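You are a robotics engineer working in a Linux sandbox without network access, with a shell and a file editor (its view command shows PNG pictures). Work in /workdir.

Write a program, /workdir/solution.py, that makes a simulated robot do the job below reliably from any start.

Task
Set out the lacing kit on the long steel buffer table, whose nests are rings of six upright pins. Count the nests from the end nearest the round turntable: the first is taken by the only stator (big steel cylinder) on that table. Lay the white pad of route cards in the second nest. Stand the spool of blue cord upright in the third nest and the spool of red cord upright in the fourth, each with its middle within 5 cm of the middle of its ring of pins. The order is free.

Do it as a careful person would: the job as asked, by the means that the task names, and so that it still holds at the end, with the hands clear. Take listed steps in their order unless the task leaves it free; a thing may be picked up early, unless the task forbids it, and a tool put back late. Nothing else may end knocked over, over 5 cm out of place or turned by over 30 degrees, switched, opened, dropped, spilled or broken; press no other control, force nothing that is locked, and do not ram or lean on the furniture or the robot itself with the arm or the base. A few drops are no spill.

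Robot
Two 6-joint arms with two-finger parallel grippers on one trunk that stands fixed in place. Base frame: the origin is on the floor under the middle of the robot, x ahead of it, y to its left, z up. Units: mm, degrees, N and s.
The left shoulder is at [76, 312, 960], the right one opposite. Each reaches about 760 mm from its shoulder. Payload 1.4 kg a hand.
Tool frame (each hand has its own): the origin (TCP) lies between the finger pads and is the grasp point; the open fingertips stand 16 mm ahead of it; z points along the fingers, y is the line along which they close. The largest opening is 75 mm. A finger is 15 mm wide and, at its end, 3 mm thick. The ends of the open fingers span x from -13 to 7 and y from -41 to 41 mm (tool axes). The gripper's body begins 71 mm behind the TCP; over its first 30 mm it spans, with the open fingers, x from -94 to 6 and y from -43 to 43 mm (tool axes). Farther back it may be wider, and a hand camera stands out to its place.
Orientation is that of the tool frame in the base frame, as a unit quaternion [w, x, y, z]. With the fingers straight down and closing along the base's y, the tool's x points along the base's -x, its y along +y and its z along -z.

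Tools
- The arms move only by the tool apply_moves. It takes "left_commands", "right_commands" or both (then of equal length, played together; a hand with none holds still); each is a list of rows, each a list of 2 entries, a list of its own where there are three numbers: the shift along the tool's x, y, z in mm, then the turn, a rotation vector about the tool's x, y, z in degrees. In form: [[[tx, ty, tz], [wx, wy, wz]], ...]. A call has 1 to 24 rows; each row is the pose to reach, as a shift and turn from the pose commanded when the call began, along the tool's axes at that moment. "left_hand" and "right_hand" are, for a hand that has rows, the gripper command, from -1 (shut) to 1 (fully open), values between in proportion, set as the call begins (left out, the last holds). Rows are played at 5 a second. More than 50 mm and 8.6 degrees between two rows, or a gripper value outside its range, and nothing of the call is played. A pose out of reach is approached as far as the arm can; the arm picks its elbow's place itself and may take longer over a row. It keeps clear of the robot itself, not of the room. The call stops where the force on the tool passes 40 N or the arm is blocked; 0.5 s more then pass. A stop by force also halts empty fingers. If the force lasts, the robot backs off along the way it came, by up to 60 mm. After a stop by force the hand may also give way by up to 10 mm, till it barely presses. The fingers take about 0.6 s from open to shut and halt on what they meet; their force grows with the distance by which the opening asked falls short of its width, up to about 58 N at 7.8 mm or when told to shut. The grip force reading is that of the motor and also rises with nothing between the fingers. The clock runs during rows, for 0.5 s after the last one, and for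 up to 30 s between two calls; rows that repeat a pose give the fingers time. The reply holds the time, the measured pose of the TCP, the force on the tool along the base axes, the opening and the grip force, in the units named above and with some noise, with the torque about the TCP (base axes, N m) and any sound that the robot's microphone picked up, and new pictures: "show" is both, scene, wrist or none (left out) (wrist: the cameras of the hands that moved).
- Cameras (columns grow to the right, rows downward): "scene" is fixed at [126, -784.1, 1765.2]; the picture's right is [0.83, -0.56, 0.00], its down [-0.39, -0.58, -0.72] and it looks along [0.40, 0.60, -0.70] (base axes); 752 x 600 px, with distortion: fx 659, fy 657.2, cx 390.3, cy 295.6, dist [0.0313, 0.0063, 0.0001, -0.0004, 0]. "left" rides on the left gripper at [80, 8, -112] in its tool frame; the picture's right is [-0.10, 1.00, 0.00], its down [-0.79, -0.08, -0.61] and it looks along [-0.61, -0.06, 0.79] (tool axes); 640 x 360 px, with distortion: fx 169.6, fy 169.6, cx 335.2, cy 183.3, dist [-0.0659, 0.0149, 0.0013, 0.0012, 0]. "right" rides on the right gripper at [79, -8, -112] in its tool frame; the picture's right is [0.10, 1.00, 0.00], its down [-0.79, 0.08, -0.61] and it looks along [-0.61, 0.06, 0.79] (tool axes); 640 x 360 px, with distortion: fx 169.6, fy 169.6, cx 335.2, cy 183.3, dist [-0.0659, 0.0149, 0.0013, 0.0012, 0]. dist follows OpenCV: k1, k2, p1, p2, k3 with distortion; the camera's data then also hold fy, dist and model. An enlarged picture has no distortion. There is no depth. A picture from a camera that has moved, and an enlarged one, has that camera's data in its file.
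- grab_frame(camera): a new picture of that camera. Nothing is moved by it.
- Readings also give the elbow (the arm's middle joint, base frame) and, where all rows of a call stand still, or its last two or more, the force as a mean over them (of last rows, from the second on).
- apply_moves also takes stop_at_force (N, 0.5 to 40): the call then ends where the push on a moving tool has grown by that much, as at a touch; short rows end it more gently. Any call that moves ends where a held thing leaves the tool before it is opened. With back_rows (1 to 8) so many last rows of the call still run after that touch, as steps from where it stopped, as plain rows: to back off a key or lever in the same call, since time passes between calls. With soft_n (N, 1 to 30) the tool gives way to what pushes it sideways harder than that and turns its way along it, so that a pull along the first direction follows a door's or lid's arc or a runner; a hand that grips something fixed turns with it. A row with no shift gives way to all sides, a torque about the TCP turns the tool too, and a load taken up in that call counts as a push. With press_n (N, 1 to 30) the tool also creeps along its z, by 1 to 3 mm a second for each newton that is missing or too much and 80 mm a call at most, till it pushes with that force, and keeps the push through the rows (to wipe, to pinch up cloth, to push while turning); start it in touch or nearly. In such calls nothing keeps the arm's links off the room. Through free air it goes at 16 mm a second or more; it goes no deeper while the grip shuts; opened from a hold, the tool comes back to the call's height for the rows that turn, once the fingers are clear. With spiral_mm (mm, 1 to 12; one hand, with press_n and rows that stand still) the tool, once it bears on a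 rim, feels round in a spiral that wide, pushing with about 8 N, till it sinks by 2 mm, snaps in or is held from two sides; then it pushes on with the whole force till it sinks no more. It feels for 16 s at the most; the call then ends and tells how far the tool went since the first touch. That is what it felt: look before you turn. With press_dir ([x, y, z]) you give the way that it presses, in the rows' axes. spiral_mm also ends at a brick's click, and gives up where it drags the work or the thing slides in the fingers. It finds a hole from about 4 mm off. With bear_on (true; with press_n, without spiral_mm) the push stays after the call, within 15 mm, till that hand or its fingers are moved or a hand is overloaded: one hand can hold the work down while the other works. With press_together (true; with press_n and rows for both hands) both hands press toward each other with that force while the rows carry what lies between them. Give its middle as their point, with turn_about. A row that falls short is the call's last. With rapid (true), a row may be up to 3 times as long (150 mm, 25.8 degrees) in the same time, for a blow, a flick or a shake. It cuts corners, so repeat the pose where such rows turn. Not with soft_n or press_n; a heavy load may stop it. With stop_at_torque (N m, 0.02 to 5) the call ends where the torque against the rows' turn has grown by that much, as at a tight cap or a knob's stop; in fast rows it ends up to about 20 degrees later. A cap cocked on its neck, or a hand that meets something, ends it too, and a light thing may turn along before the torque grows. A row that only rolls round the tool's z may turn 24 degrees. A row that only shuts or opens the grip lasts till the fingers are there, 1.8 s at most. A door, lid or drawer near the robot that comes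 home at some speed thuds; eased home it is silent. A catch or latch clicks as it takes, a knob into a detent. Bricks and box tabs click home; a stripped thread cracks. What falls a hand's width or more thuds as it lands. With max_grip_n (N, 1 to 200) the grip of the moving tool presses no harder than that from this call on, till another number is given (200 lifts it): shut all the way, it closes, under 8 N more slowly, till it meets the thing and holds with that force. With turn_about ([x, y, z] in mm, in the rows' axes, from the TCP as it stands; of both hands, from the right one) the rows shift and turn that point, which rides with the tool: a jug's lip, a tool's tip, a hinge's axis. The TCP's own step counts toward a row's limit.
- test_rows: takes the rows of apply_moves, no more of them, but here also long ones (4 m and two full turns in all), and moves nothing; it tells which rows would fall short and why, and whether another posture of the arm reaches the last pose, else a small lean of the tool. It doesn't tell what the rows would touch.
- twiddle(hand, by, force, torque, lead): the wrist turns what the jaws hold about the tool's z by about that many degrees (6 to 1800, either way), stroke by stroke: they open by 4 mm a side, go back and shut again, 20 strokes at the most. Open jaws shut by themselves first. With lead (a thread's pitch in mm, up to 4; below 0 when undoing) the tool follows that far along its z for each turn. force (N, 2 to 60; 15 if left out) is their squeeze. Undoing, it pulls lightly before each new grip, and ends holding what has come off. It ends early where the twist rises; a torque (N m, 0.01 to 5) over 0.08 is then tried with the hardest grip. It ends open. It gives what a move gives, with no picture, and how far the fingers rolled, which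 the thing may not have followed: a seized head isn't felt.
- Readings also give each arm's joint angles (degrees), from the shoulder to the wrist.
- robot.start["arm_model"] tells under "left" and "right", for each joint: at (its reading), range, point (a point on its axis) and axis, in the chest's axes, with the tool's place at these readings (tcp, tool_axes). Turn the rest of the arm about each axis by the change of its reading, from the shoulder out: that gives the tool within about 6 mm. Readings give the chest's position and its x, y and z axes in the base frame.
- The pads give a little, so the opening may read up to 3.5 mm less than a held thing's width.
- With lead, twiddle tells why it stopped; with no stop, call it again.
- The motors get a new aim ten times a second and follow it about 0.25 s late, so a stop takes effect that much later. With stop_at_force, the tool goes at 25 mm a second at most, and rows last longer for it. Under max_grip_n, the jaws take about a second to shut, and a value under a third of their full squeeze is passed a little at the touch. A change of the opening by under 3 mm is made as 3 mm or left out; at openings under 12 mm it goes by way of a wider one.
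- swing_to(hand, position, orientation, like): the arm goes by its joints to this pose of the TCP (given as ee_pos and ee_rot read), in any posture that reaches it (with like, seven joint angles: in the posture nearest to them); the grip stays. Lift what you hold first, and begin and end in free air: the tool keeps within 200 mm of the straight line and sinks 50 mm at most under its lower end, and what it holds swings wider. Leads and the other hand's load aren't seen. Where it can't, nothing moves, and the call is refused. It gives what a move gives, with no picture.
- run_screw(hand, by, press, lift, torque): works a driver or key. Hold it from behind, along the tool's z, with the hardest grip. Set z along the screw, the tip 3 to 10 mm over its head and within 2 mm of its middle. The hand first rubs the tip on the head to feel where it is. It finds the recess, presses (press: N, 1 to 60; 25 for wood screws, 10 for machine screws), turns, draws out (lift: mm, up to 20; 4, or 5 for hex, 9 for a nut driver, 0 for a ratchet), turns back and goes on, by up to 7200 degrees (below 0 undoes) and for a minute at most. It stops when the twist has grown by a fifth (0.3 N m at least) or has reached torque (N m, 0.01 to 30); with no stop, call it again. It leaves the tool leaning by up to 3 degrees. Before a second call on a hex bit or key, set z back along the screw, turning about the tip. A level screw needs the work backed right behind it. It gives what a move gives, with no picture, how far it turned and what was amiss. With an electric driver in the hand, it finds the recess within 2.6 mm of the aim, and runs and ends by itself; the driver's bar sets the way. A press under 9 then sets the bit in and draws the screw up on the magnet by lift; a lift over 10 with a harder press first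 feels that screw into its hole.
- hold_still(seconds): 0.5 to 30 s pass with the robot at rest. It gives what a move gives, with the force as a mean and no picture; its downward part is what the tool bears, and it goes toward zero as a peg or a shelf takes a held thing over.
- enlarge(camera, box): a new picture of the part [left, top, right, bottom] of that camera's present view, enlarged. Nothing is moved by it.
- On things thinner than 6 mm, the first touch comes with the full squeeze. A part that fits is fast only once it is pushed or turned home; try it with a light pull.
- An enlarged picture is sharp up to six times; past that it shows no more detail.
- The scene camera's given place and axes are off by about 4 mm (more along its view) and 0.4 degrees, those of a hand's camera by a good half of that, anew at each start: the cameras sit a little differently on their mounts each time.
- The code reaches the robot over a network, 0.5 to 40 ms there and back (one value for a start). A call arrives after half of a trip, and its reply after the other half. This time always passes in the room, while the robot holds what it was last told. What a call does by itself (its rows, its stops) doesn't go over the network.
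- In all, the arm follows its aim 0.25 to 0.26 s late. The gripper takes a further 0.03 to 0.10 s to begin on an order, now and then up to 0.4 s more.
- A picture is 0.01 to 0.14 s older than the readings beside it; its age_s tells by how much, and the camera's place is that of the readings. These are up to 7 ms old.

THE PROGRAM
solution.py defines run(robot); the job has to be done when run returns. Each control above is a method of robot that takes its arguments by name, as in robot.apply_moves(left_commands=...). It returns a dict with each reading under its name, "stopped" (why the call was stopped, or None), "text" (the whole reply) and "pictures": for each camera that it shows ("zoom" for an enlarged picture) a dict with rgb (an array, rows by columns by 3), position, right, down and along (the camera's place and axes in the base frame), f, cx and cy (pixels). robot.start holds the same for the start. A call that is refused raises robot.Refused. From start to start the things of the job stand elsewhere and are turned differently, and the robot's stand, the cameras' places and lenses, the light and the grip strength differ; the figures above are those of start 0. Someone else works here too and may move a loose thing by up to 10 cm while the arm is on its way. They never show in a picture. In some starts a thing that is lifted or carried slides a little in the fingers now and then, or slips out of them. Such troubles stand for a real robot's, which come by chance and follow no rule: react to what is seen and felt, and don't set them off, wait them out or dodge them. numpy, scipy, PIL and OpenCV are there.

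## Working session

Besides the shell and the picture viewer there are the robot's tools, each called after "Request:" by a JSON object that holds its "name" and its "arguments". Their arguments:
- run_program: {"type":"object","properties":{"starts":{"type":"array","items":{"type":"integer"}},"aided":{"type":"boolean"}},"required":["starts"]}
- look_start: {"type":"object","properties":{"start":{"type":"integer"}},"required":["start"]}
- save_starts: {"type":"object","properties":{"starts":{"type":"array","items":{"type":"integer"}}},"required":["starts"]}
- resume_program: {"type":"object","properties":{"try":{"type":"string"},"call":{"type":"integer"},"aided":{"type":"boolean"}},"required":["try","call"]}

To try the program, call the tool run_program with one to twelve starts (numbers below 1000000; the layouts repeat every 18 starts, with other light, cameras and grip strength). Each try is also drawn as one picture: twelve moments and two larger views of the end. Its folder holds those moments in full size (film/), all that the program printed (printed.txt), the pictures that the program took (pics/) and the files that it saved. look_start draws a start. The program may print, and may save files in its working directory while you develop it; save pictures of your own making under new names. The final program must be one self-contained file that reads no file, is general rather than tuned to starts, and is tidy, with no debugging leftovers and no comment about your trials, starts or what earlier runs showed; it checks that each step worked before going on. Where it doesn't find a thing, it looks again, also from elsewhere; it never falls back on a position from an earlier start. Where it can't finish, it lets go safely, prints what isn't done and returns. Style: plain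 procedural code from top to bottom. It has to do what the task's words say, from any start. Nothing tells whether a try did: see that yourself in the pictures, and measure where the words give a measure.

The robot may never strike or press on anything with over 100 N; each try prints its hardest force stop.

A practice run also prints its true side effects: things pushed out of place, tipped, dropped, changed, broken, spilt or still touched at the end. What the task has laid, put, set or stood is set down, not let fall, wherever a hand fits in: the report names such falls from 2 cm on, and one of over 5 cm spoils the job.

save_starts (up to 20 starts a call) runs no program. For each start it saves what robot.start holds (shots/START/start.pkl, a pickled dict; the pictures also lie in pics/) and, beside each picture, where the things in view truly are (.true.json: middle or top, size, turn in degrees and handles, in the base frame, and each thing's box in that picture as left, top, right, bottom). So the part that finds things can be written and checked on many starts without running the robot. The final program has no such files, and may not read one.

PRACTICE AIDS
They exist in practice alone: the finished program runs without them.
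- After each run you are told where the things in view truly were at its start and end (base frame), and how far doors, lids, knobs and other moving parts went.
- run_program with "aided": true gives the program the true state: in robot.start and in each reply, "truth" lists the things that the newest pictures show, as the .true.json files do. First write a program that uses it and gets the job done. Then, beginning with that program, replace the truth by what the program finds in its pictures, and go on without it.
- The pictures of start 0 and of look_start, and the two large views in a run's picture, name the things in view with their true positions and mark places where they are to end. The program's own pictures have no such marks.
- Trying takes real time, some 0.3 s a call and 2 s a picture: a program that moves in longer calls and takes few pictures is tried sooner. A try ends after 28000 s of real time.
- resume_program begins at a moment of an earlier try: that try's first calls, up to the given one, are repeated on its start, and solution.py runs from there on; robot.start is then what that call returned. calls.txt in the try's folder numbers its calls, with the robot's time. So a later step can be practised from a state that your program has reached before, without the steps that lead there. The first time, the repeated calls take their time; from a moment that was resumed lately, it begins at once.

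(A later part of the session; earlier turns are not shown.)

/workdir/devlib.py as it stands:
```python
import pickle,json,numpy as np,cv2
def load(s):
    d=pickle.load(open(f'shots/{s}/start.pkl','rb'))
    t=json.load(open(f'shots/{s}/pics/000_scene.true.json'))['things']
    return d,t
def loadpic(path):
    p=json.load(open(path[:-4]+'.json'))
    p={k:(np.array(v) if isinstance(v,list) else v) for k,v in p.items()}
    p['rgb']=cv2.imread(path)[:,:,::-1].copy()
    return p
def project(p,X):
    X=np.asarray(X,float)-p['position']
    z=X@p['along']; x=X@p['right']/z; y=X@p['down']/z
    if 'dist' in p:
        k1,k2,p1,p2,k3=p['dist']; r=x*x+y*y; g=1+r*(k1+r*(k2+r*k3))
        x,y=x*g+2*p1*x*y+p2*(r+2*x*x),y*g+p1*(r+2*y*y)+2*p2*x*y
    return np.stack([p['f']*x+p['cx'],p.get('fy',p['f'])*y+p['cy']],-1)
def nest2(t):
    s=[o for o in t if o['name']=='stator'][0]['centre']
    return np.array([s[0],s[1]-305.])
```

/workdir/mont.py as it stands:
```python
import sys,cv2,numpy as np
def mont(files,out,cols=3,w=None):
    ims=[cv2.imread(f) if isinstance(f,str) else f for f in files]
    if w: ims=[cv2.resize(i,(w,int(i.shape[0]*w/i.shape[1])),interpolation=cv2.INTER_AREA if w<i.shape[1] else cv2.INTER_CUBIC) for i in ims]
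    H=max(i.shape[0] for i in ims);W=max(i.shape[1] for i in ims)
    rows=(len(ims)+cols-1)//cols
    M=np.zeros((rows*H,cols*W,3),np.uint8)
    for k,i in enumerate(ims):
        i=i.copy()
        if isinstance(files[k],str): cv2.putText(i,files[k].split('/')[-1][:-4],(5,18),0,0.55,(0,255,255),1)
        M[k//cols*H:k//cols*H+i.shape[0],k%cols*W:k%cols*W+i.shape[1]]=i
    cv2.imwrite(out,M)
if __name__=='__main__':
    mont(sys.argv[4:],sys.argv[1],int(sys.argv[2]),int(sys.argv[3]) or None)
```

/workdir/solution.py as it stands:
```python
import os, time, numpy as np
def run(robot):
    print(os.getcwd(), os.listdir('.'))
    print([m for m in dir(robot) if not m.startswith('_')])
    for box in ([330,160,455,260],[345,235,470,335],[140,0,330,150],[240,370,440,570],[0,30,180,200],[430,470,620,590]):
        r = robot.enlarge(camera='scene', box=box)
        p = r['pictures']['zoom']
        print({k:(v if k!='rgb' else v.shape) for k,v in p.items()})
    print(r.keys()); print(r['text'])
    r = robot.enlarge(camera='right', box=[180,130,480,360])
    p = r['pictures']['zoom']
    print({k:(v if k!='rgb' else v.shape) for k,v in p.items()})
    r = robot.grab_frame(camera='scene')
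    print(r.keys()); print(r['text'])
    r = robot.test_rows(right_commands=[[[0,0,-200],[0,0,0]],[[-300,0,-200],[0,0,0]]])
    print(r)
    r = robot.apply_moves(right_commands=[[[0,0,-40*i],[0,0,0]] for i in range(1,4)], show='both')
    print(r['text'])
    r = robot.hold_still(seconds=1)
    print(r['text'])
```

View /workdir/pics/a.png

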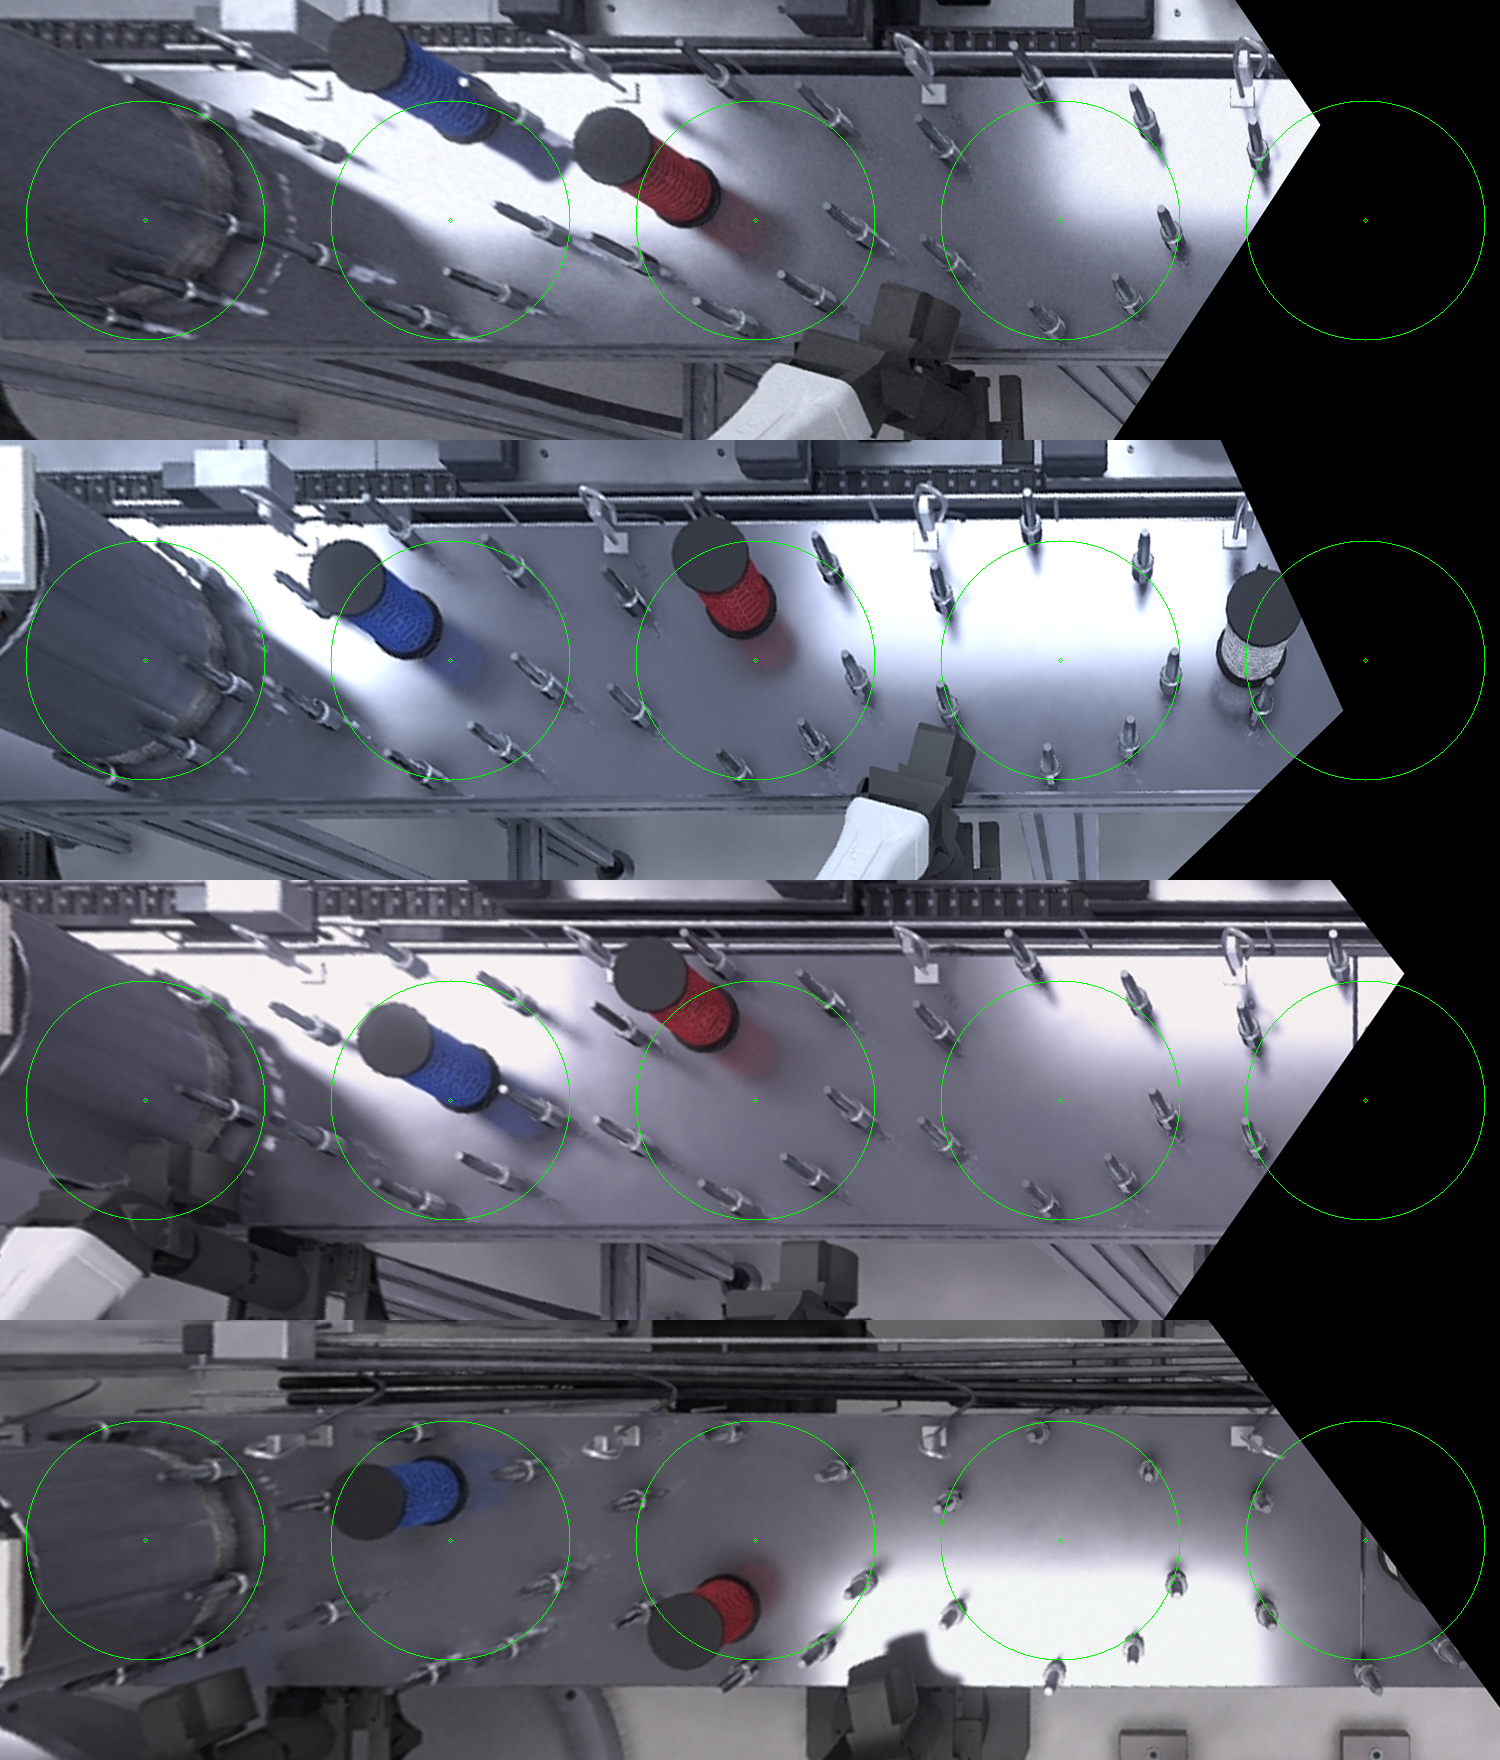

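View /workdir/runs/002_start0/pics/007_zoom.png

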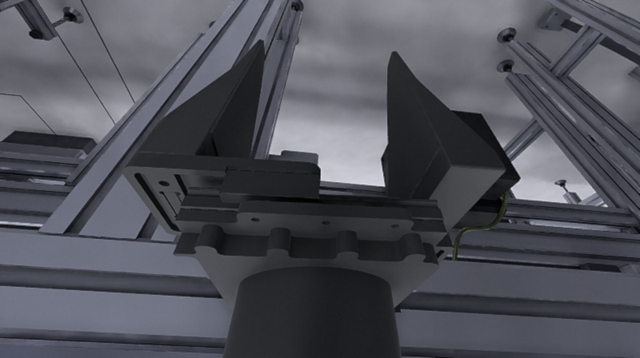

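Request:
{"name": "save_starts", "arguments": {"starts": [18,19,20,21,22,23,24,25,26,27,28,29,30,31,32,33,34,35]}}

```text
shots/18: start.pkl, pics/000_scene.true.json, pics/000_right.true.json, pics/000_left.true.json
shots/19: start.pkl, pics/000_scene.true.json, pics/000_right.true.json, pics/000_left.true.json
shots/20: start.pkl, pics/000_scene.true.json, pics/000_right.true.json, pics/000_left.true.json
shots/21: start.pkl, pics/000_scene.true.json, pics/000_right.true.json, pics/000_left.true.json
shots/22: start.pkl, pics/000_scene.true.json, pics/000_right.true.json, pics/000_left.true.json
shots/23: start.pkl, pics/000_scene.true.json, pics/000_right.true.json, pics/000_left.true.json
shots/24: start.pkl, pics/000_scene.true.json, pics/000_right.true.json, pics/000_left.true.json
shots/25: start.pkl, pics/000_scene.true.json, pics/000_right.true.json, pics/000_left.true.json
shots/26: start.pkl, pics/000_scene.true.json, pics/000_right.true.json, pics/000_left.true.json
shots/27: start.pkl, pics/000_scene.true.json, pics/000_right.true.json, pics/000_left.true.json
shots/28: start.pkl, pics/000_scene.true.json, pics/000_right.true.json, pics/000_left.true.json
shots/29: start.pkl, pics/000_scene.true.json, pics/000_right.true.json, pics/000_left.true.json
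shots/30: start.pkl, pics/000_scene.true.json, pics/000_right.true.json, pics/000_left.true.json
shots/31: start.pkl, pics/000_scene.true.json, pics/000_right.true.json, pics/000_left.true.json
shots/32: start.pkl, pics/000_scene.true.json, pics/000_right.true.json, pics/000_left.true.json
shots/33: start.pkl, pics/000_scene.true.json, pics/000_right.true.json, pics/000_left.true.json
shots/34: start.pkl, pics/000_scene.true.json, pics/000_right.true.json, pics/000_left.true.json
shots/35: start.pkl, pics/000_scene.true.json, pics/000_right.true.json, pics/000_left.true.json
```

Request:
{"name": "save_starts", "arguments": {"starts": [36,37,38,39,40,41,42,43,44,45,46,47,48,49,50,51,52,53]}}

```text
shots/36: start.pkl, pics/000_scene.true.json, pics/000_right.true.json, pics/000_left.true.json
shots/37: start.pkl, pics/000_scene.true.json, pics/000_right.true.json, pics/000_left.true.json
shots/38: start.pkl, pics/000_scene.true.json, pics/000_right.true.json, pics/000_left.true.json
shots/39: start.pkl, pics/000_scene.true.json, pics/000_right.true.json, pics/000_left.true.json
shots/40: start.pkl, pics/000_scene.true.json, pics/000_right.true.json, pics/000_left.true.json
shots/41: start.pkl, pics/000_scene.true.json, pics/000_right.true.json, pics/000_left.true.json
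shots/42: start.pkl, pics/000_scene.true.json, pics/000_right.true.json, pics/000_left.true.json
shots/43: start.pkl, pics/000_scene.true.json, pics/000_right.true.json, pics/000_left.true.json
shots/44: start.pkl, pics/000_scene.true.json, pics/000_right.true.json, pics/000_left.true.json
shots/45: start.pkl, pics/000_scene.true.json, pics/000_right.true.json, pics/000_left.true.json
shots/46: start.pkl, pics/000_scene.true.json, pics/000_right.true.json, pics/000_left.true.json
shots/47: start.pkl, pics/000_scene.true.json, pics/000_right.true.json, pics/000_left.true.json
shots/48: start.pkl, pics/000_scene.true.json, pics/000_right.true.json, pics/000_left.true.json
shots/49: start.pkl, pics/000_scene.true.json, pics/000_right.true.json, pics/000_left.true.json
shots/50: start.pkl, pics/000_scene.true.json, pics/000_right.true.json, pics/000_left.true.json
shots/51: start.pkl, pics/000_scene.true.json, pics/000_right.true.json, pics/000_left.true.json
shots/52: start.pkl, pics/000_scene.true.json, pics/000_right.true.json, pics/000_left.true.json
shots/53: start.pkl, pics/000_scene.true.json, pics/000_right.true.json, pics/000_left.true.json
```

```bash
cd /workdir; python3 -c "
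from devlib import *
from mont import mont
for l in range(18):
    for s in (l,l+18,l+36):
        d,t=load(s); p=d['pictures']['scene']; q=d['pictures']['right']
        print(s,p['position'],p['f'],p['rgb'].shape,q['f'],q['cx'],q['cy'],q['rgb'].shape,[o['centre'][:2] for o in t if 'centre' in o][:3])
mont([f'shots/{s}/pics/000_scene.png' for s in range(18,54)],'pics/a.png',6,376)
"
```

```text
0 [ 126.  -784.1 1765.2] 659.0 (600, 752, 3) 169.6 335.2 183.3 (360, 640, 3) [[545.0, -128.0], [626.0, 90.0], [530.0, 350.0]]
18 [ 965.4 -735.  1687. ] 578.7 (600, 752, 3) 169.6 335.2 183.3 (360, 640, 3) [[545.0, -128.0], [626.0, 90.0], [530.0, 350.0]]
36 [ 498.2 -808.6 1796.5] 480.3 (600, 752, 3) 169.6 335.2 183.3 (360, 640, 3) [[545.0, -128.0], [626.0, 90.0], [530.0, 350.0]]
1 [ -76.7  583.3 1692.7] 526.3 (600, 752, 3) 169.6 335.2 183.3 (360, 640, 3) [[510.0, -248.0], [604.0, 123.0], [530.0, 350.0]]
19 [ 959.7  521.5 1758.6] 693.4 (600, 752, 3) 169.6 335.2 183.3 (360, 640, 3) [[510.0, -248.0], [604.0, 123.0], [530.0, 350.0]]
37 [ -93.1 -712.7 1697.9] 605.9 (600, 752, 3) 169.6 335.2 183.3 (360, 640, 3) [[510.0, -248.0], [604.0, 123.0], [530.0, 350.0]]
2 [ 288.7 -823.8 1830.3] 580.0 (600, 752, 3) 169.6 335.2 183.3 (360, 640, 3) [[534.0, -169.0], [568.0, 101.0], [530.0, 350.0]]
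20 [ 845.  -743.2 1811. ] 508.2 (600, 752, 3) 169.6 335.2 183.3 (360, 640, 3) [[534.0, -169.0], [568.0, 101.0], [530.0, 350.0]]
38 [ 463.8 -931.5 1713.6] 525.1 (600, 752, 3) 169.6 335.2 183.3 (360, 640, 3) [[534.0, -169.0], [568.0, 101.0], [530.0, 350.0]]
3 [ -85.5 -812.4 2181.2] 816.5 (600, 752, 3) 169.6 335.2 183.3 (360, 640, 3) [[544.0, -220.0], [562.0, 81.0], [530.0, 350.0]]
21 [ 162.2 -660.4 1940.2] 652.5 (600, 752, 3) 169.6 335.2 183.3 (360, 640, 3) [[544.0, -220.0], [562.0, 81.0], [530.0, 350.0]]
39 [1042.3  738.8 2082.1] 816.5 (600, 752, 3) 169.6 335.2 183.3 (360, 640, 3) [[544.0, -220.0], [562.0, 81.0], [530.0, 350.0]]
4 [ 707.2 -870.7 1738.1] 504.4 (600, 752, 3) 169.6 335.2 183.3 (360, 640, 3) [[598.0, -143.0], [538.0, 117.0], [530.0, 350.0]]
22 [ 822.3 -794.6 1770.6] 509.8 (600, 752, 3) 169.6 335.2 183.3 (360, 640, 3) [[598.0, -143.0], [538.0, 117.0], [530.0, 350.0]]
40 [ 596.8 -724.2 1910.2] 472.5 (600, 752, 3) 169.6 335.2 183.3 (360, 640, 3) [[598.0, -143.0], [538.0, 117.0], [530.0, 350.0]]
5 [ 637.8 -938.3 1622.7] 542.0 (600, 752, 3) 169.6 335.2 183.3 (360, 640, 3) [[482.0, -224.0], [480.0, 93.0], [530.0, 350.0]]
23 [ 818.6  429.4 1912.2] 643.5 (600, 752, 3) 169.6 335.2 183.3 (360, 640, 3) [[482.0, -224.0], [480.0, 93.0], [530.0, 350.0]]
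41 [  97.3 -635.7 1891.1] 651.9 (600, 752, 3) 169.6 335.2 183.3 (360, 640, 3) [[482.0, -224.0], [480.0, 93.0], [530.0, 350.0]]
6 [  19.5 -543.3 1953.7] 633.5 (600, 752, 3) 169.6 335.2 183.3 (360, 640, 3) [[584.0, -192.0], [566.0, 138.0], [530.0, 350.0]]
24 [1174.7 -885.3 1982.6] 777.5 (600, 752, 3) 169.6 335.2 183.3 (360, 640, 3) [[584.0, -192.0], [566.0, 138.0], [530.0, 350.0]]
42 [-113.5 -665.6 1777.9] 617.0 (600, 752, 3) 169.6 335.2 183.3 (360, 640, 3) [[584.0, -192.0], [566.0, 138.0], [530.0, 350.0]]
7 [-178.3 -592.3 1734.9] 575.3 (600, 752, 3) 169.6 335.2 183.3 (360, 640, 3) [[577.0, -162.0], [501.0, 51.0], [530.0, 350.0]]
25 [ 690.9  445.  1913.8] 529.9 (600, 752, 3) 169.6 335.2 183.3 (360, 640, 3) [[577.0, -162.0], [501.0, 51.0], [530.0, 350.0]]
43 [ 953.7 -738.5 1692.9] 572.2 (600, 752, 3) 169.6 335.2 183.3 (360, 640, 3) [[577.0, -162.0], [501.0, 51.0], [530.0, 350.0]]
8 [  14.5 -578.9 1944.7] 642.1 (600, 752, 3) 169.6 335.2 183.3 (360, 640, 3) [[458.0, -220.0], [563.0, 92.0], [530.0, 350.0]]
26 [ 875.  -662.4 1855.1] 509.4 (600, 752, 3) 169.6 335.2 183.3 (360, 640, 3) [[458.0, -220.0], [563.0, 92.0], [530.0, 350.0]]
44 [ 480.6 -983.4 1636. ] 542.1 (600, 752, 3) 169.6 335.2 183.3 (360, 640, 3) [[458.0, -220.0], [563.0, 92.0], [530.0, 350.0]]
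9 [ 859.5  437.7 1943.1] 746.3 (600, 752, 3) 169.6 335.2 183.3 (360, 640, 3) [[520.0, -224.0], [447.0, 135.0], [480.0, 350.0]]
27 [  72.5 -949.3 2225.7] 816.5 (600, 752, 3) 169.6 335.2 183.3 (360, 640, 3) [[520.0, -224.0], [447.0, 135.0], [480.0, 350.0]]
45 [ 154.5 -826.7 1875.2] 654.5 (600, 752, 3) 169.6 335.2 183.3 (360, 640, 3) [[520.0, -224.0], [447.0, 135.0], [480.0, 350.0]]
10 [ 488.5  695.4 1775.4] 615.0 (600, 752, 3) 169.6 335.2 183.3 (360, 640, 3) [[529.0, -210.0], [472.0, 158.0], [530.0, 350.0]]
28 [1132.3 -922.3 1925.6] 785.8 (600, 752, 3) 169.6 335.2 183.3 (360, 640, 3) [[529.0, -210.0], [472.0, 158.0], [530.0, 350.0]]
46 [1049.3  454.1 1687.9] 599.7 (600, 752, 3) 169.6 335.2 183.3 (360, 640, 3) [[529.0, -210.0], [472.0, 158.0], [530.0, 350.0]]
11 [ 771.5  612.1 1792. ] 727.6 (600, 752, 3) 169.6 335.2 183.3 (360, 640, 3) [[502.0, -248.0], [542.0, 108.0], [480.0, 350.0]]
29 [ 719.4 -639.1 1955.5] 499.8 (600, 752, 3) 169.6 335.2 183.3 (360, 640, 3) [[502.0, -248.0], [542.0, 108.0], [480.0, 350.0]]
47 [ 163.  -891.  1734.1] 688.5 (600, 752, 3) 169.6 335.2 183.3 (360, 640, 3) [[502.0, -248.0], [542.0, 108.0], [480.0, 350.0]]
12 [1049.7 -655.8 1736. ] 572.2 (600, 752, 3) 169.6 335.2 183.3 (360, 640, 3) [[527.0, -126.0], [547.0, 134.0], [530.0, 350.0]]
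30 [ 367.3 -762.7 1902.7] 538.9 (600, 752, 3) 169.6 335.2 183.3 (360, 640, 3) [[527.0, -126.0], [547.0, 134.0], [530.0, 350.0]]
48 [  943.8 -1150.1  1847.7] 775.1 (600, 752, 3) 169.6 335.2 183.3 (360, 640, 3) [[527.0, -126.0], [547.0, 134.0], [530.0, 350.0]]
13 [  97.  -906.2 2151.3] 816.5 (600, 752, 3) 169.6 335.2 183.3 (360, 640, 3) [[701.0, -153.0], [640.0, 84.0], [630.0, 350.0]]
31 [ -35.4 -856.  2125.4] 816.5 (600, 752, 3) 169.6 335.2 183.3 (360, 640, 3) [[701.0, -153.0], [640.0, 84.0], [630.0, 350.0]]
49 [1189.7  376.  1755.2] 581.5 (600, 752, 3) 169.6 335.2 183.3 (360, 640, 3) [[701.0, -153.0], [640.0, 84.0], [630.0, 350.0]]
14 [ 234.4 -841.6 1717.7] 643.1 (600, 752, 3) 169.6 335.2 183.3 (360, 640, 3) [[526.0, -194.0], [630.0, 89.0], [530.0, 350.0]]
32 [ -30.7 -724.6 2179.2] 816.5 (600, 752, 3) 169.6 335.2 183.3 (360, 640, 3) [[526.0, -194.0], [630.0, 89.0], [530.0, 350.0]]
50 [ -47.5 -746.  1649.1] 668.5 (600, 752, 3) 169.6 335.2 183.3 (360, 640, 3) [[526.0, -194.0], [630.0, 89.0], [530.0, 350.0]]
15 [ 399.8 -876.8 1927.4] 538.3 (600, 752, 3) 169.6 335.2 183.3 (360, 640, 3) [[499.0, -251.0], [443.0, 75.0], [480.0, 300.0]]
33 [1057.  298. 1933.] 661.8 (600, 752, 3) 169.6 335.2 183.3 (360, 640, 3) [[499.0, -251.0], [443.0, 75.0], [480.0, 300.0]]
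51 [  95.1 -984.7 1714.9] 699.6 (600, 752, 3) 169.6 335.2 183.3 (360, 640, 3) [[499.0, -251.0], [443.0, 75.0], [480.0, 300.0]]
16 [ 721.4 -501.8 1919.5] 483.9 (600, 752, 3) 169.6 335.2 183.3 (360, 640, 3) [[473.0, -68.0], [590.0, 223.0], [530.0, 450.0]]
34 [  10.5 -536.8 1834.6] 703.1 (600, 752, 3) 169.6 335.2 183.3 (360, 640, 3) [[473.0, -68.0], [590.0, 223.0], [530.0, 450.0]]
52 [ 474.2 -836.9 1652.9] 547.9 (600, 752, 3) 169.6 335.2 183.3 (360, 640, 3) [[473.0, -68.0], [590.0, 223.0], [530.0, 450.0]]
17 [  -4.7 -703.  1786.1] 631.8 (600, 752, 3) 169.6 335.2 183.3 (360, 640, 3) [[564.0, -130.0], [559.0, 55.0], [530.0, 350.0]]
35 [  -3.5 -726.9 1764.4] 635.9 (600, 752, 3) 169.6 335.2 183.3 (360, 640, 3) [[564.0, -130.0], [559.0, 55.0], [530.0, 350.0]]
53 [ 978.2  656.9 1593.7] 748.8 (600, 752, 3) 169.6 335.2 183.3 (360, 640, 3) [[564.0, -130.0], [559.0, 55.0], [530.0, 350.0]]
```

View /workdir/pics/a.png

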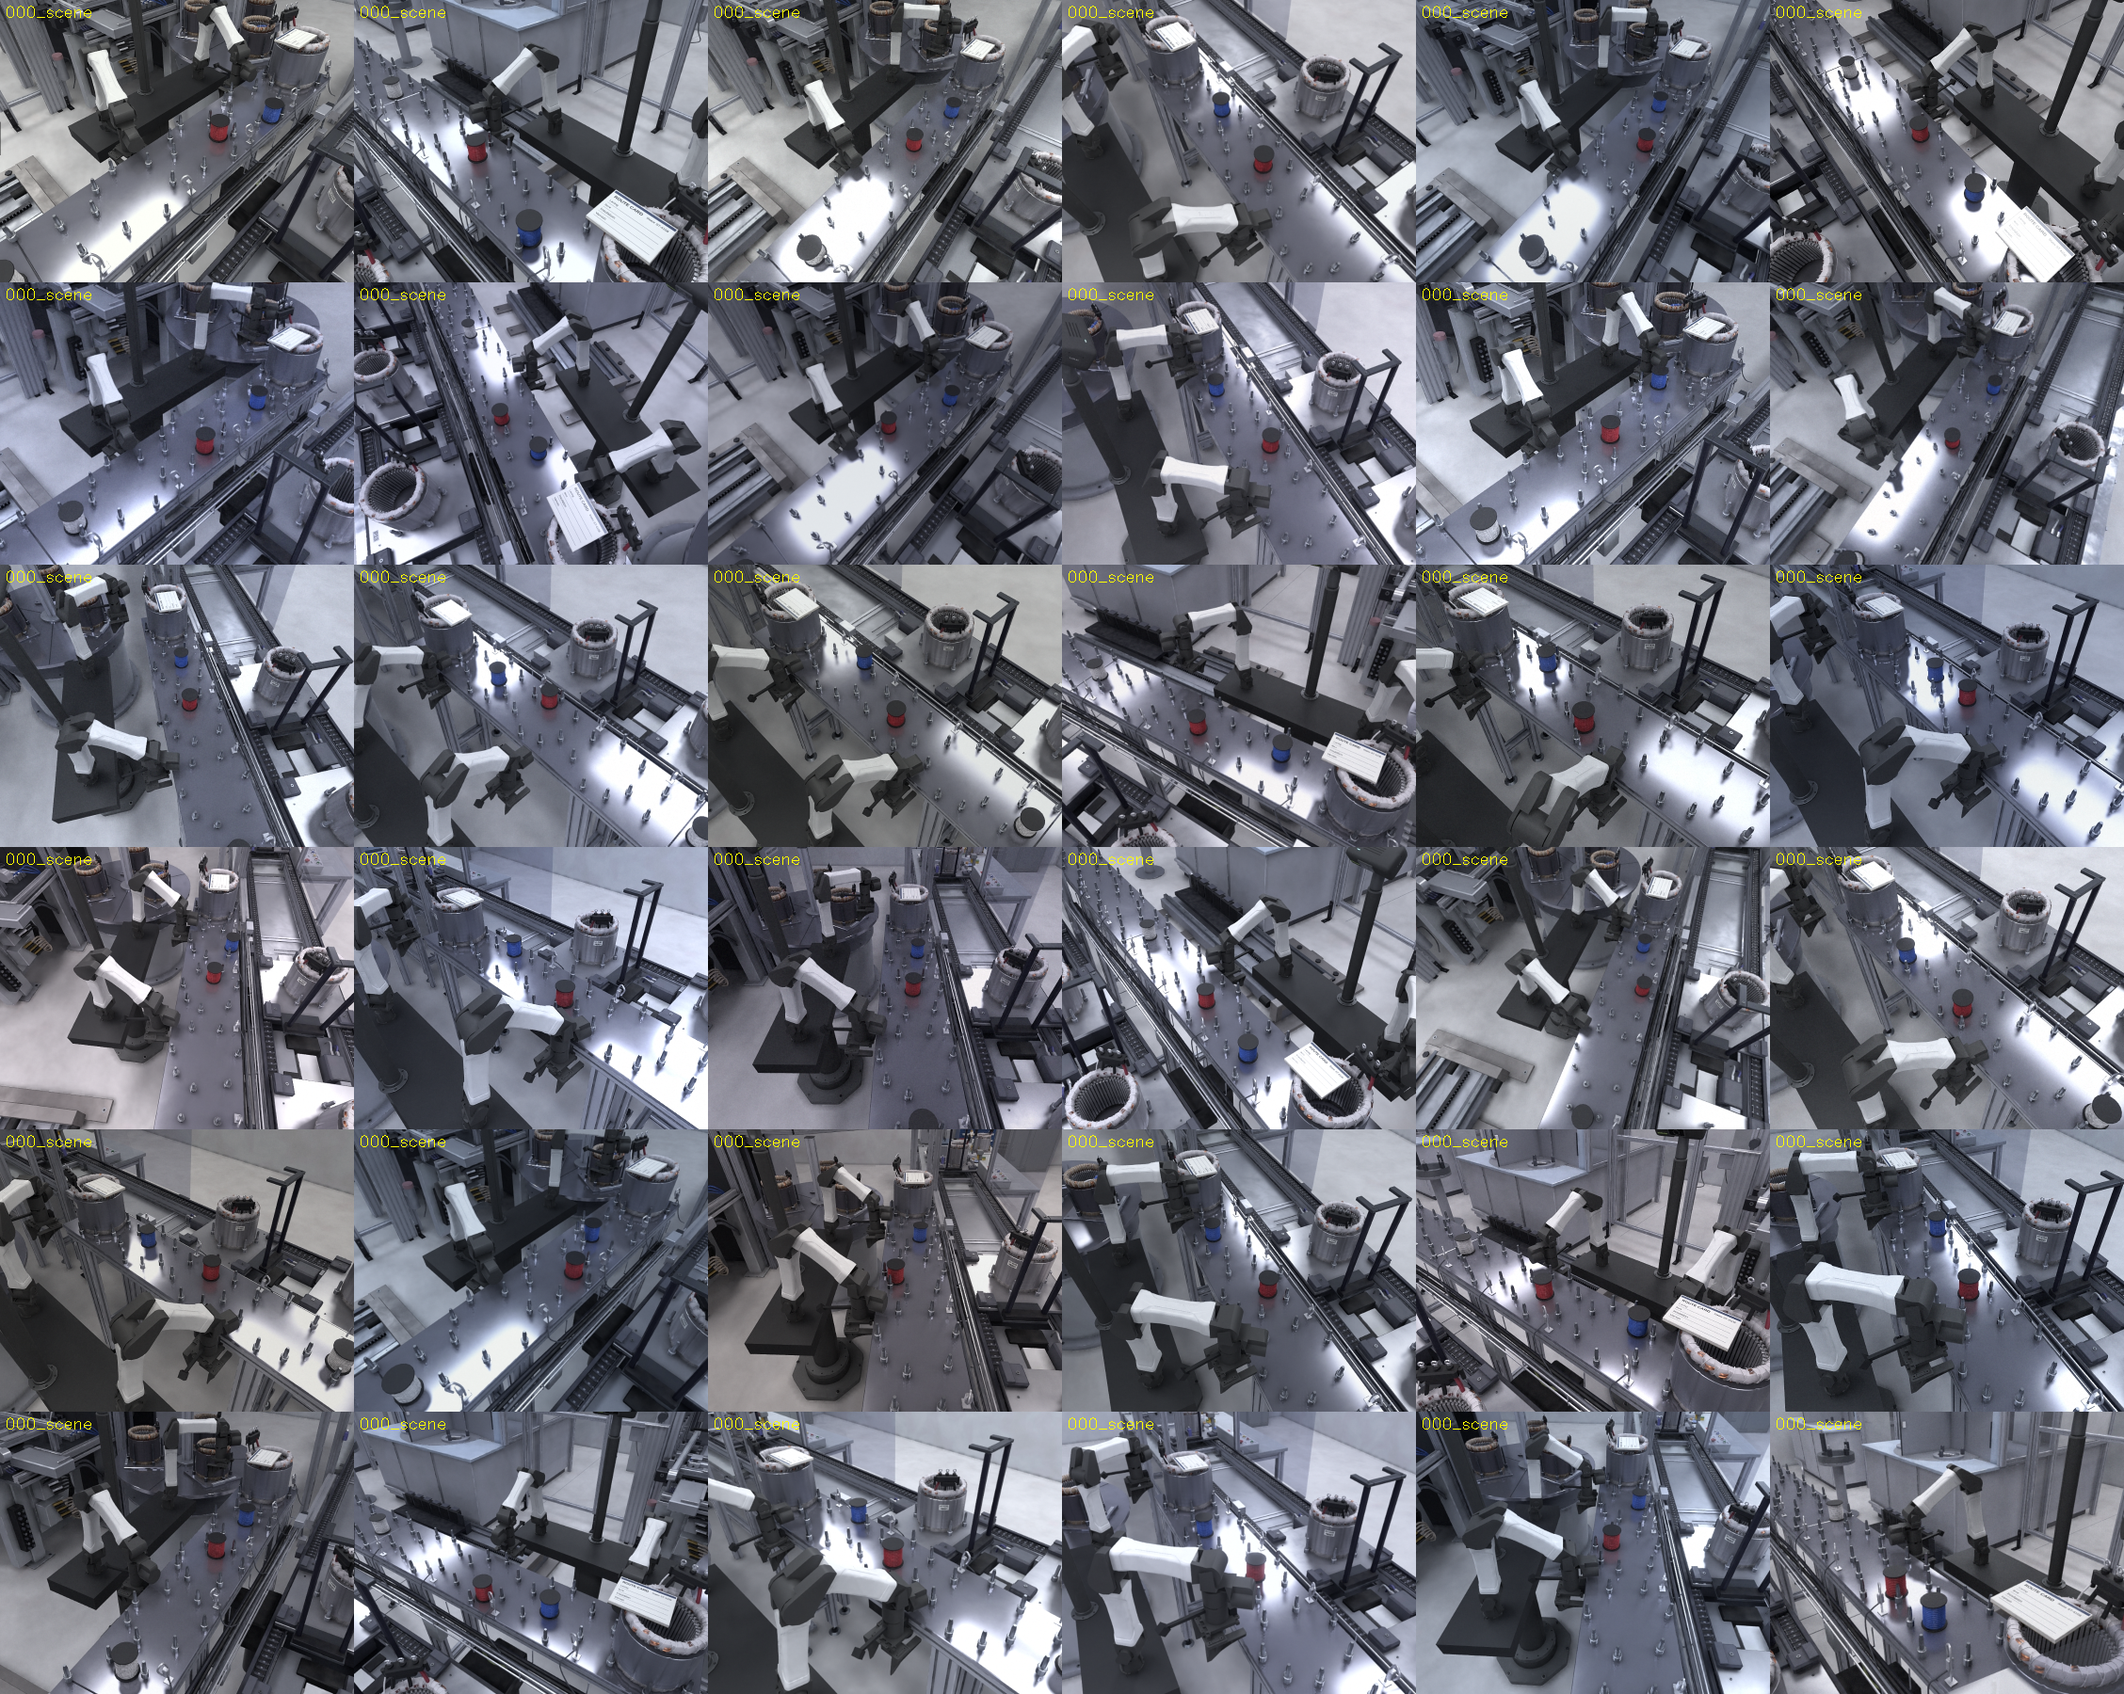

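```bash
cd /workdir; mkdir -p src; cat > src/core0.py <<'EOF'
import numpy as np, cv2, pickle, time
from scipy.spatial.transform import Rotation as Rot
UP=np.array([0,0,1.])
S={'aim':{},'pose':{}}
def pose(R,p):
    T=np.eye(4);T[:3,:3]=R;T[:3,3]=p;return T
def read(r):
    for h in ('left','right'):
        if h+'_ee_pos' in r:
            w,x,y,z=r[h+'_ee_rot']
            S['pose'][h]=pose(Rot.from_quat([x,y,z,w]).as_matrix(),r[h+'_ee_pos'])
    return r
def begin(robot):
    read(robot.start)
    for h in ('left','right'): S['aim'][h]=S['pose'][h].copy()
def facing(az,pitch,roll=0):
    return Rot.from_euler('ZYZ',[az,90+pitch,roll],degrees=True).as_matrix()
def between(A,B,t):
    w=Rot.from_matrix(A[:3,:3].T@B[:3,:3]).as_rotvec()
    return pose(A[:3,:3]@Rot.from_rotvec(w*t).as_matrix(),A[:3,3]+t*(B[:3,3]-A[:3,3]))
def gap(A,B):
    return np.linalg.norm(A[:3,3]-B[:3,3]),np.degrees(Rot.from_matrix(A[:3,:3].T@B[:3,:3]).magnitude())
def play(robot,h,targets,step=35,turn=7,rest=0,**kw):
    rows=[];A=S['aim'][h]
    for B in targets:
        d,a=gap(A,B);n=max(1,int(np.ceil(max(d/step,a/turn))))
        rows+=[between(A,B,(i+1)/n) for i in range(n)];A=B
    rows+=[A]*rest
    while rows:
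        part,rows=rows[:24],rows[24:]
        inv=np.linalg.inv(S['aim'][h]);cmd=[]
        for T in part:
            D=inv@T;cmd.append([D[:3,3].tolist(),Rot.from_matrix(D[:3,:3]).as_rotvec(degrees=True).tolist()])
        r=read(robot.apply_moves(**{h+'_commands':cmd},**kw))
        if r['stopped']:
            print('STOP',r['stopped']);S['aim'][h]=S['pose'][h].copy();return r
        S['aim'][h]=part[-1]
    return r
def err(h,T):
    P=S['pose'][h]
    return T[:3,3]-P[:3,3],Rot.from_matrix(T[:3,:3]@P[:3,:3].T).as_rotvec(degrees=True)
def settle(robot,h,T,n=4):
    for i in range(n):
        d,w=err(h,T);A=S['aim'][h]
        r=play(robot,h,[pose(Rot.from_rotvec(w,degrees=True).as_matrix()@A[:3,:3],A[:3,3]+d)])
        print('  settle',d.round(1),w.round(2),'->',*[e.round(2) for e in err(h,T)],r[h+'_contact_force'])
    return r
def project(p,X):
    X=np.asarray(X,float)-p['position']
    z=X@p['along']; x=X@p['right']/z; y=X@p['down']/z
    if 'dist' in p:
        k1,k2,p1,p2,k3=p['dist']; r=x*x+y*y; g=1+r*(k1+r*(k2+r*k3))
        x,y=x*g+2*p1*x*y+p2*(r+2*x*x),y*g+p1*(r+2*y*y)+2*p2*x*y
    return np.stack([p['f']*x+p['cx'],p.get('fy',p['f'])*y+p['cy']],-1)
def zoom(robot,cam,pic,X,half):
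    d=np.linalg.norm(np.array(X)-pic['position']);u,v=project(pic,X);r=half*pic['f']/d
    H,W=pic['rgb'].shape[:2]
    box=[int(max(0,u-r*W/H)),int(max(0,v-r)),int(min(W,u+r*W/H)),int(min(H,v+r))]
    return robot.enlarge(camera=cam,box=box)
EOF
cat > src/e1.py <<'EOF'
def run(robot):
    begin(robot)
    sc=robot.start['pictures']['scene']
    tr=robot.start['truth']
    st=[o for o in tr if o['name']=='stator'][0]['centre']
    n=[np.array([st[0],st[1]-305*k,1000.]) for k in range(5)]
    sp=sorted([np.array(o['centre']) for o in tr if 'spool' in o['name'] and o['centre'][1]>-600],key=lambda c:c[1])
    red,blue=sp
    h='right'
    P=S['pose'][h].copy()
    A=P.copy();A[:3,3]+=[-30,0,100]
    B=pose(facing(0,45),[380,-330,1200])
    r=play(robot,h,[A,B]);print(r['text']);print(err(h,B))
    for k in (1,2,3): zoom(robot,'scene',sc,n[k]+[0,0,30],125)
    for az,pit,roll in((0,45,0),(0,10,0),(0,10,90),(0,10,-90),(60,10,0)):
        B=pose(facing(az,pit,roll),[450,-250,1250])
        r=play(robot,h,[B]);print(err(h,B),r[h+'_joint angles'],r[h+'_contact_force'])
        zoom(robot,'scene',sc,B[:3,3]-B[:3,2]*80-B[:3,0]*10,130)
        pickle.dump(S['pose'][h],open(f'pose_{az}_{pit}_{roll}.pkl','wb'))
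    az=np.degrees(np.arctan2(red[1]+300,red[0]-60))
    R=facing(az,45)
    top=red+[0,0,37]
    for back in (130,80,45):
        B=pose(R,top-R[:,2]*back+[0,0,10])
        r=play(robot,h,[B]);print(err(h,B),r[h+'_joint angles'],r[h+'_contact_force'])
        settle(robot,h,B,4)
        r=robot.grab_frame(camera=h)
        zoom(robot,h,r['pictures'][h],red,75)
        zoom(robot,'scene',sc,top,130)
    for d in (1,1,1,1,1,1,-1,-1,-1,-1,-1,-1,-1,-1):
        A=S['aim'][h].copy();A[:3,3]+=A[:3,1]*d;r=play(robot,h,[A]);print(d,(np.linalg.inv(B)@S['pose'][h])[:3,3].round(2),err(h,B)[1].round(2),r[h+'_contact_force'])
EOF
cat src/core0.py src/e1.py > solution.py; python3 -c "
exec(open('src/core0.py').read()); print(facing(0,90).round(2), facing(0,0).round(2))"
```

```text
[[-1.  0.  0.]
 [ 0.  1.  0.]
 [-0.  0. -1.]] [[ 0.  0.  1.]
 [ 0.  1.  0.]
 [-1.  0.  0.]]
```

Request:
{"name": "run_program", "arguments": {"starts": [16,12], "aided": true}}

```text
start 16: the program ran to its end; ended at 43 s after 54 calls; force stops 0; side effects: none; picture: runs/005_start16/film.png
truly, at the start (base frame, mm): lacing cord spool middle [473.0, -68.0, 1039.0], turned 104.0 degrees; buffer table fourth nest top [532.0, -400.0, 1000.0], turned 90.0 degrees; lacing cord spool middle [590.0, 223.0, 1039.0], turned 110.0 degrees; buffer table third nest top [532.0, -95.0, 1000.0], turned 90.0 degrees; pad of route cards middle [530.0, 450.0, 1210.0], turned 90.0 degrees; buffer table second nest top [532.0, 210.0, 1000.0], turned 90.0 degrees; stator middle [532.0, 515.0, 1152.0], turned 78.0 degrees
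truly, at the end (base frame, mm): lacing cord spool middle [473.0, -68.0, 1039.0], turned 104.0 degrees; buffer table fourth nest top [532.0, -400.0, 1000.0], turned 90.0 degrees; lacing cord spool middle [590.0, 223.0, 1039.0], turned 110.0 degrees; buffer table third nest top [532.0, -95.0, 1000.0], turned 90.0 degrees; pad of route cards middle [530.0, 450.0, 1210.0], turned 90.0 degrees; buffer table second nest top [532.0, 210.0, 1000.0], turned 90.0 degrees; stator middle [532.0, 515.0, 1152.0], turned 78.0 degrees
6  -21.51   69.74] -> [-106.54  193.38 -138.08] [-72.02 -13.56  44.87] [-3.8, 2.7, -3.9]
  settle [-106.5  193.4 -138.1] [-72.02 -13.56  44.87] -> [-107.84  195.58 -135.68] [-71.43 -13.97  44.29] [-0.5, 1.3, -1.7]
  settle [-107.8  195.6 -135.7] [-71.43 -13.97  44.29] -> [ 16.46 220.18  93.52] [-0.6  -0.67 -0.33] [4.3, -4.3, 4.4]
  settle [ 16.5 220.2  93.5] [-0.6  -0.67 -0.33] -> [115.46  21.58 185.32] [-0.22  0.95 -1.05] [-0.3, -1.6, 1.3]
(array([ 8.03042968e-02,  9.40949893e+01, -6.67314575e+01]), array([14.45757259,  3.79586266, -9.42168643])) [18.2, 17.8, 0.0, 31.9, 88.5, 86.6, -25.1] [-5.3, -0.8, -7.6]
  settle [  0.1  94.1 -66.7] [14.46  3.8  -9.42] -> [ 3.38 22.09 24.77] [ 0.21 -0.57 -0.5 ] [-0.6, -2.1, -2.2]
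  settle [ 3.4 22.1 24.8] [ 0.21 -0.57 -0.5 ] -> [ 7.78 -5.51  1.57] [-0.74  0.72 -0.26] [-4.5, -4.3, -8.7]
  settle [ 7.8 -5.5  1.6] [-0.74  0.72 -0.26] -> [ 0.78 -4.51 -0.13] [-0.11  0.2   0.08] [-6.9, -2.4, -8.2]
  settle [ 0.8 -4.5 -0.1] [-0.11  0.2   0.08] -> [-1.42  0.69 -1.53] [0.16 0.34 0.6 ] [0.2, 1.5, -0.5]
(array([ -3.04232883,  98.2159315 , -66.08019485]), array([14.52290489,  3.81296106, -9.27952347])) [18.2, 16.4, 0.0, 42.8, 78.8, 86.8, -25.0] [-4.8, -0.5, -7.4]
  settle [ -3.   98.2 -66.1] [14.52  3.81 -9.28] -> [ 7.46 22.42 25.52] [ 0.18 -0.43 -0.51] [6.4, 2.0, 4.8]
  settle [ 7.5 22.4 25.5] [ 0.18 -0.43 -0.51] -> [ 8.86 -7.08  2.32] [-0.81  0.55 -0.29] [-6.6, -4.5, -6.4]
  settle [ 8.9 -7.1  2.3] [-0.81  0.55 -0.29] -> [ 0.96 -4.78  0.02] [-0.07  0.32  0.24] [-7.1, -2.5, -6.2]
  settle [ 1.  -4.8  0. ] [-0.07  0.32  0.24] -> [-1.84  0.82 -2.78] [ 0.23 -0.02  0.34] [-3.5, -1.8, -4.5]
1 [-2.89 -1.61 -1.18] [ 0.19 -0.03  0.44] [-3.2, -1.7, -3.5]
1 [-2.88 -0.86 -1.06] [ 0.26 -0.12  0.33] [-3.6, -1.7, -3.7]
1 [-2.94 -0.27 -1.14] [ 0.26 -0.12  0.33] [-1.4, -1.1, -2.0]
1 [-3.01  0.3  -0.92] [ 0.3  -0.11  0.23] [-1.9, -1.0, -1.5]
1 [-2.94  0.47 -0.71] [ 0.3  -0.11  0.23] [-3.7, -2.7, -3.0]
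1 [-2.96  1.43 -1.11] [ 0.35 -0.1   0.13] [-3.5, -2.6, -4.2]
-1 [-3.1   0.4  -1.26] [ 0.2  -0.14  0.19] [-3.6, -2.3, -3.9]
-1 [-3.16  0.17 -1.33] [ 0.2  -0.14  0.19] [-1.5, 0.5, -1.2]
-1 [-3.18  0.62 -1.32] [ 0.3  -0.11  0.23] [-1.6, -0.9, -2.5]
-1 [-2.96 -0.58 -1.25] [ 0.16 -0.15  0.29] [-2.3, -0.5, -1.2]
-1 [-2.99 -0.72 -1.22] [ 0.16 -0.15  0.29] [-1.6, -0.8, -1.9]
-1 [-2.89 -1.61 -1.18] [ 0.26 -0.12  0.33] [-3.1, 0.0, -0.9]
-1 [-3.12 -2.43 -1.09] [ 0.32 -0.1   0.48] [-2.5, -0.4, -2.3]
-1 [-2.93 -3.36 -1.15] [ 0.32 -0.1   0.48] [-2.4, -0.2, -2.4]

start 12: the program ran to its end; ended at 44 s after 53 calls; force stops 0; side effects: none; picture: runs/005_start12/film.png
truly, at the start (base frame, mm): lacing cord spool middle [527.0, -126.0, 1039.0], turned -2.0 degrees; buffer table fourth nest top [532.0, -500.0, 1000.0], turned 90.0 degrees; lacing cord spool middle [547.0, 134.0, 1039.0], turned -3.0 degrees; buffer table third nest top [532.0, -195.0, 1000.0], turned 90.0 degrees; pad of route cards middle [530.0, 350.0, 1210.0], turned 90.0 degrees; buffer table second nest top [532.0, 110.0, 1000.0], turned 90.0 degrees; stator middle [532.0, 415.0, 1152.0], turned 78.0 degrees; lacing cord spool middle [532.0, -707.0, 1039.0], turned 90.0 degrees
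truly, at the end (base frame, mm): lacing cord spool middle [527.0, -126.0, 1039.0], turned -2.0 degrees; buffer table fourth nest top [532.0, -500.0, 1000.0], turned 90.0 degrees; lacing cord spool middle [547.0, 134.0, 1039.0], turned -3.0 degrees; buffer table third nest top [532.0, -195.0, 1000.0], turned 90.0 degrees; pad of route cards middle [530.0, 350.0, 1210.0], turned 90.0 degrees; buffer table second nest top [532.0, 110.0, 1000.0], turned 90.0 degrees; stator middle [532.0, 415.0, 1152.0], turned 78.0 degrees
717472])) [15.4, -2.4, 0.0, 75.2, 61.9, 86.6, -3.9] [-0.7, -2.2, -2.0]
  settle [30.7 38.1 23.8] [ 0.19  0.6  -0.15] -> [1.16 0.41 0.72] [-0.25 -0.1  -0.01] [-3.8, -2.2, -7.1]
  settle [1.2 0.4 0.7] [-0.25 -0.1  -0.01] -> [-0.74  0.21 -0.18] [-0.18 -0.24 -0.1 ] [-6.3, -3.2, -9.2]
  settle [-0.7  0.2 -0.2] [-0.18 -0.24 -0.1 ] -> [-0.34 -0.19 -0.48] [0.36 0.12 0.26] [1.2, 0.2, 1.3]
  settle [-0.3 -0.2 -0.5] [0.36 0.12 0.26] -> [-0.84  0.51  1.42] [ 0.26 -0.21  0.34] [-2.0, -0.1, -2.9]
(array([29.19135871, 36.04945699, 25.36854249]), array([ 0.17862874, -0.4354978 ,  0.03095101])) [16.2, 2.6, 0.0, 79.0, 54.0, 87.1, -3.0] [5.9, 3.3, 4.8]
  settle [29.2 36.  25.4] [ 0.18 -0.44  0.03] -> [ 2.59  2.15 -2.93] [-0.22  1.05 -0.28] [-5.2, -3.0, -5.6]
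  settle [ 2.6  2.1 -2.9] [-0.22  1.05 -0.28] -> [-0.41  0.25  0.87] [-0.16  0.02  0.04] [-1.6, -1.4, -2.4]
  settle [-0.4  0.2  0.9] [-0.16  0.02  0.04] -> [-0.21  0.35  0.27] [-0.06  0.04  0.09] [-3.7, -1.2, -4.3]
  settle [-0.2  0.3  0.3] [-0.06  0.04  0.09] -> [ 0.09  0.05 -0.03] [-0.12  0.03 -0.06] [-2.8, -2.0, -4.7]
(array([30.28263928, 38.39031956, 25.21980515]), array([-0.01183705, -0.46994908,  0.19618924])) [16.2, 5.9, 0.0, 81.2, 48.5, 87.1, -2.8] [4.9, 2.7, 3.8]
  settle [30.3 38.4 25.2] [-0.01 -0.47  0.2 ] -> [3.88 1.29 1.32] [ 0.21  0.87 -0.61] [-6.9, -3.9, -6.6]
  settle [3.9 1.3 1.3] [ 0.21  0.87 -0.61] -> [-1.12 -1.11 -1.18] [-0.08  0.15  0.09] [-5.0, -2.4, -4.4]
  settle [-1.1 -1.1 -1.2] [-0.08  0.15  0.09] -> [-1.22 -0.81 -1.28] [-0.08  0.15  0.09] [-2.7, -0.8, -2.2]
  settle [-1.2 -0.8 -1.3] [-0.08  0.15  0.09] -> [-0.92 -0.71 -0.78] [-0.06  0.04  0.09] [1.9, 0.4, 2.3]
1 [-1.25  0.88  0.29] [-0.06  0.04  0.09] [0.7, -0.2, 0.1]
1 [-1.21  1.01  0.25] [-0.06  0.04  0.09] [1.5, 0.4, 0.5]
1 [-0.2   1.    0.51] [-0.03 -0.11  0.1 ] [-2.1, -1.9, -3.4]
1 [-0.18  2.96  0.35] [-0.09 -0.12 -0.05] [-1.6, -1.4, -1.0]
1 [-0.18  2.96  0.35] [-0.09 -0.12 -0.05] [-0.6, -1.6, -1.1]
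1 [-0.41  4.7   0.43] [-0.2  -0.14 -0.09] [-3.0, -2.3, -2.4]
-1 [-0.42  4.48  0.45] [-0.2  -0.14 -0.09] [-3.0, -1.9, -2.8]
-1 [-0.84  4.19 -0.12] [-0.2  -0.14 -0.09] [-3.7, -1.6, -3.1]
-1 [-0.99  3.34 -0.26] [-0.12 -0.23  0.05] [-2.8, -0.2, -1.6]
-1 [-0.55  2.71  0.15] [-0.18 -0.13  0.16] [1.8, 1.8, 2.7]
-1 [-0.51  2.26  0.26] [-0.16 -0.24  0.15] [-0.8, 1.2, -0.7]
-1 [-0.42  1.35  0.17] [-0.16 -0.24  0.15] [-0.2, 0.2, 0.4]
-1 [-0.15  0.32 -0.11] [-0.1  -0.23  0.3 ] [-0.8, 1.1, -0.4]
-1 [-0.17 -1.08  0.34] [-0.1  -0.23  0.3 ] [-3.3, 0.2, -2.6]
```

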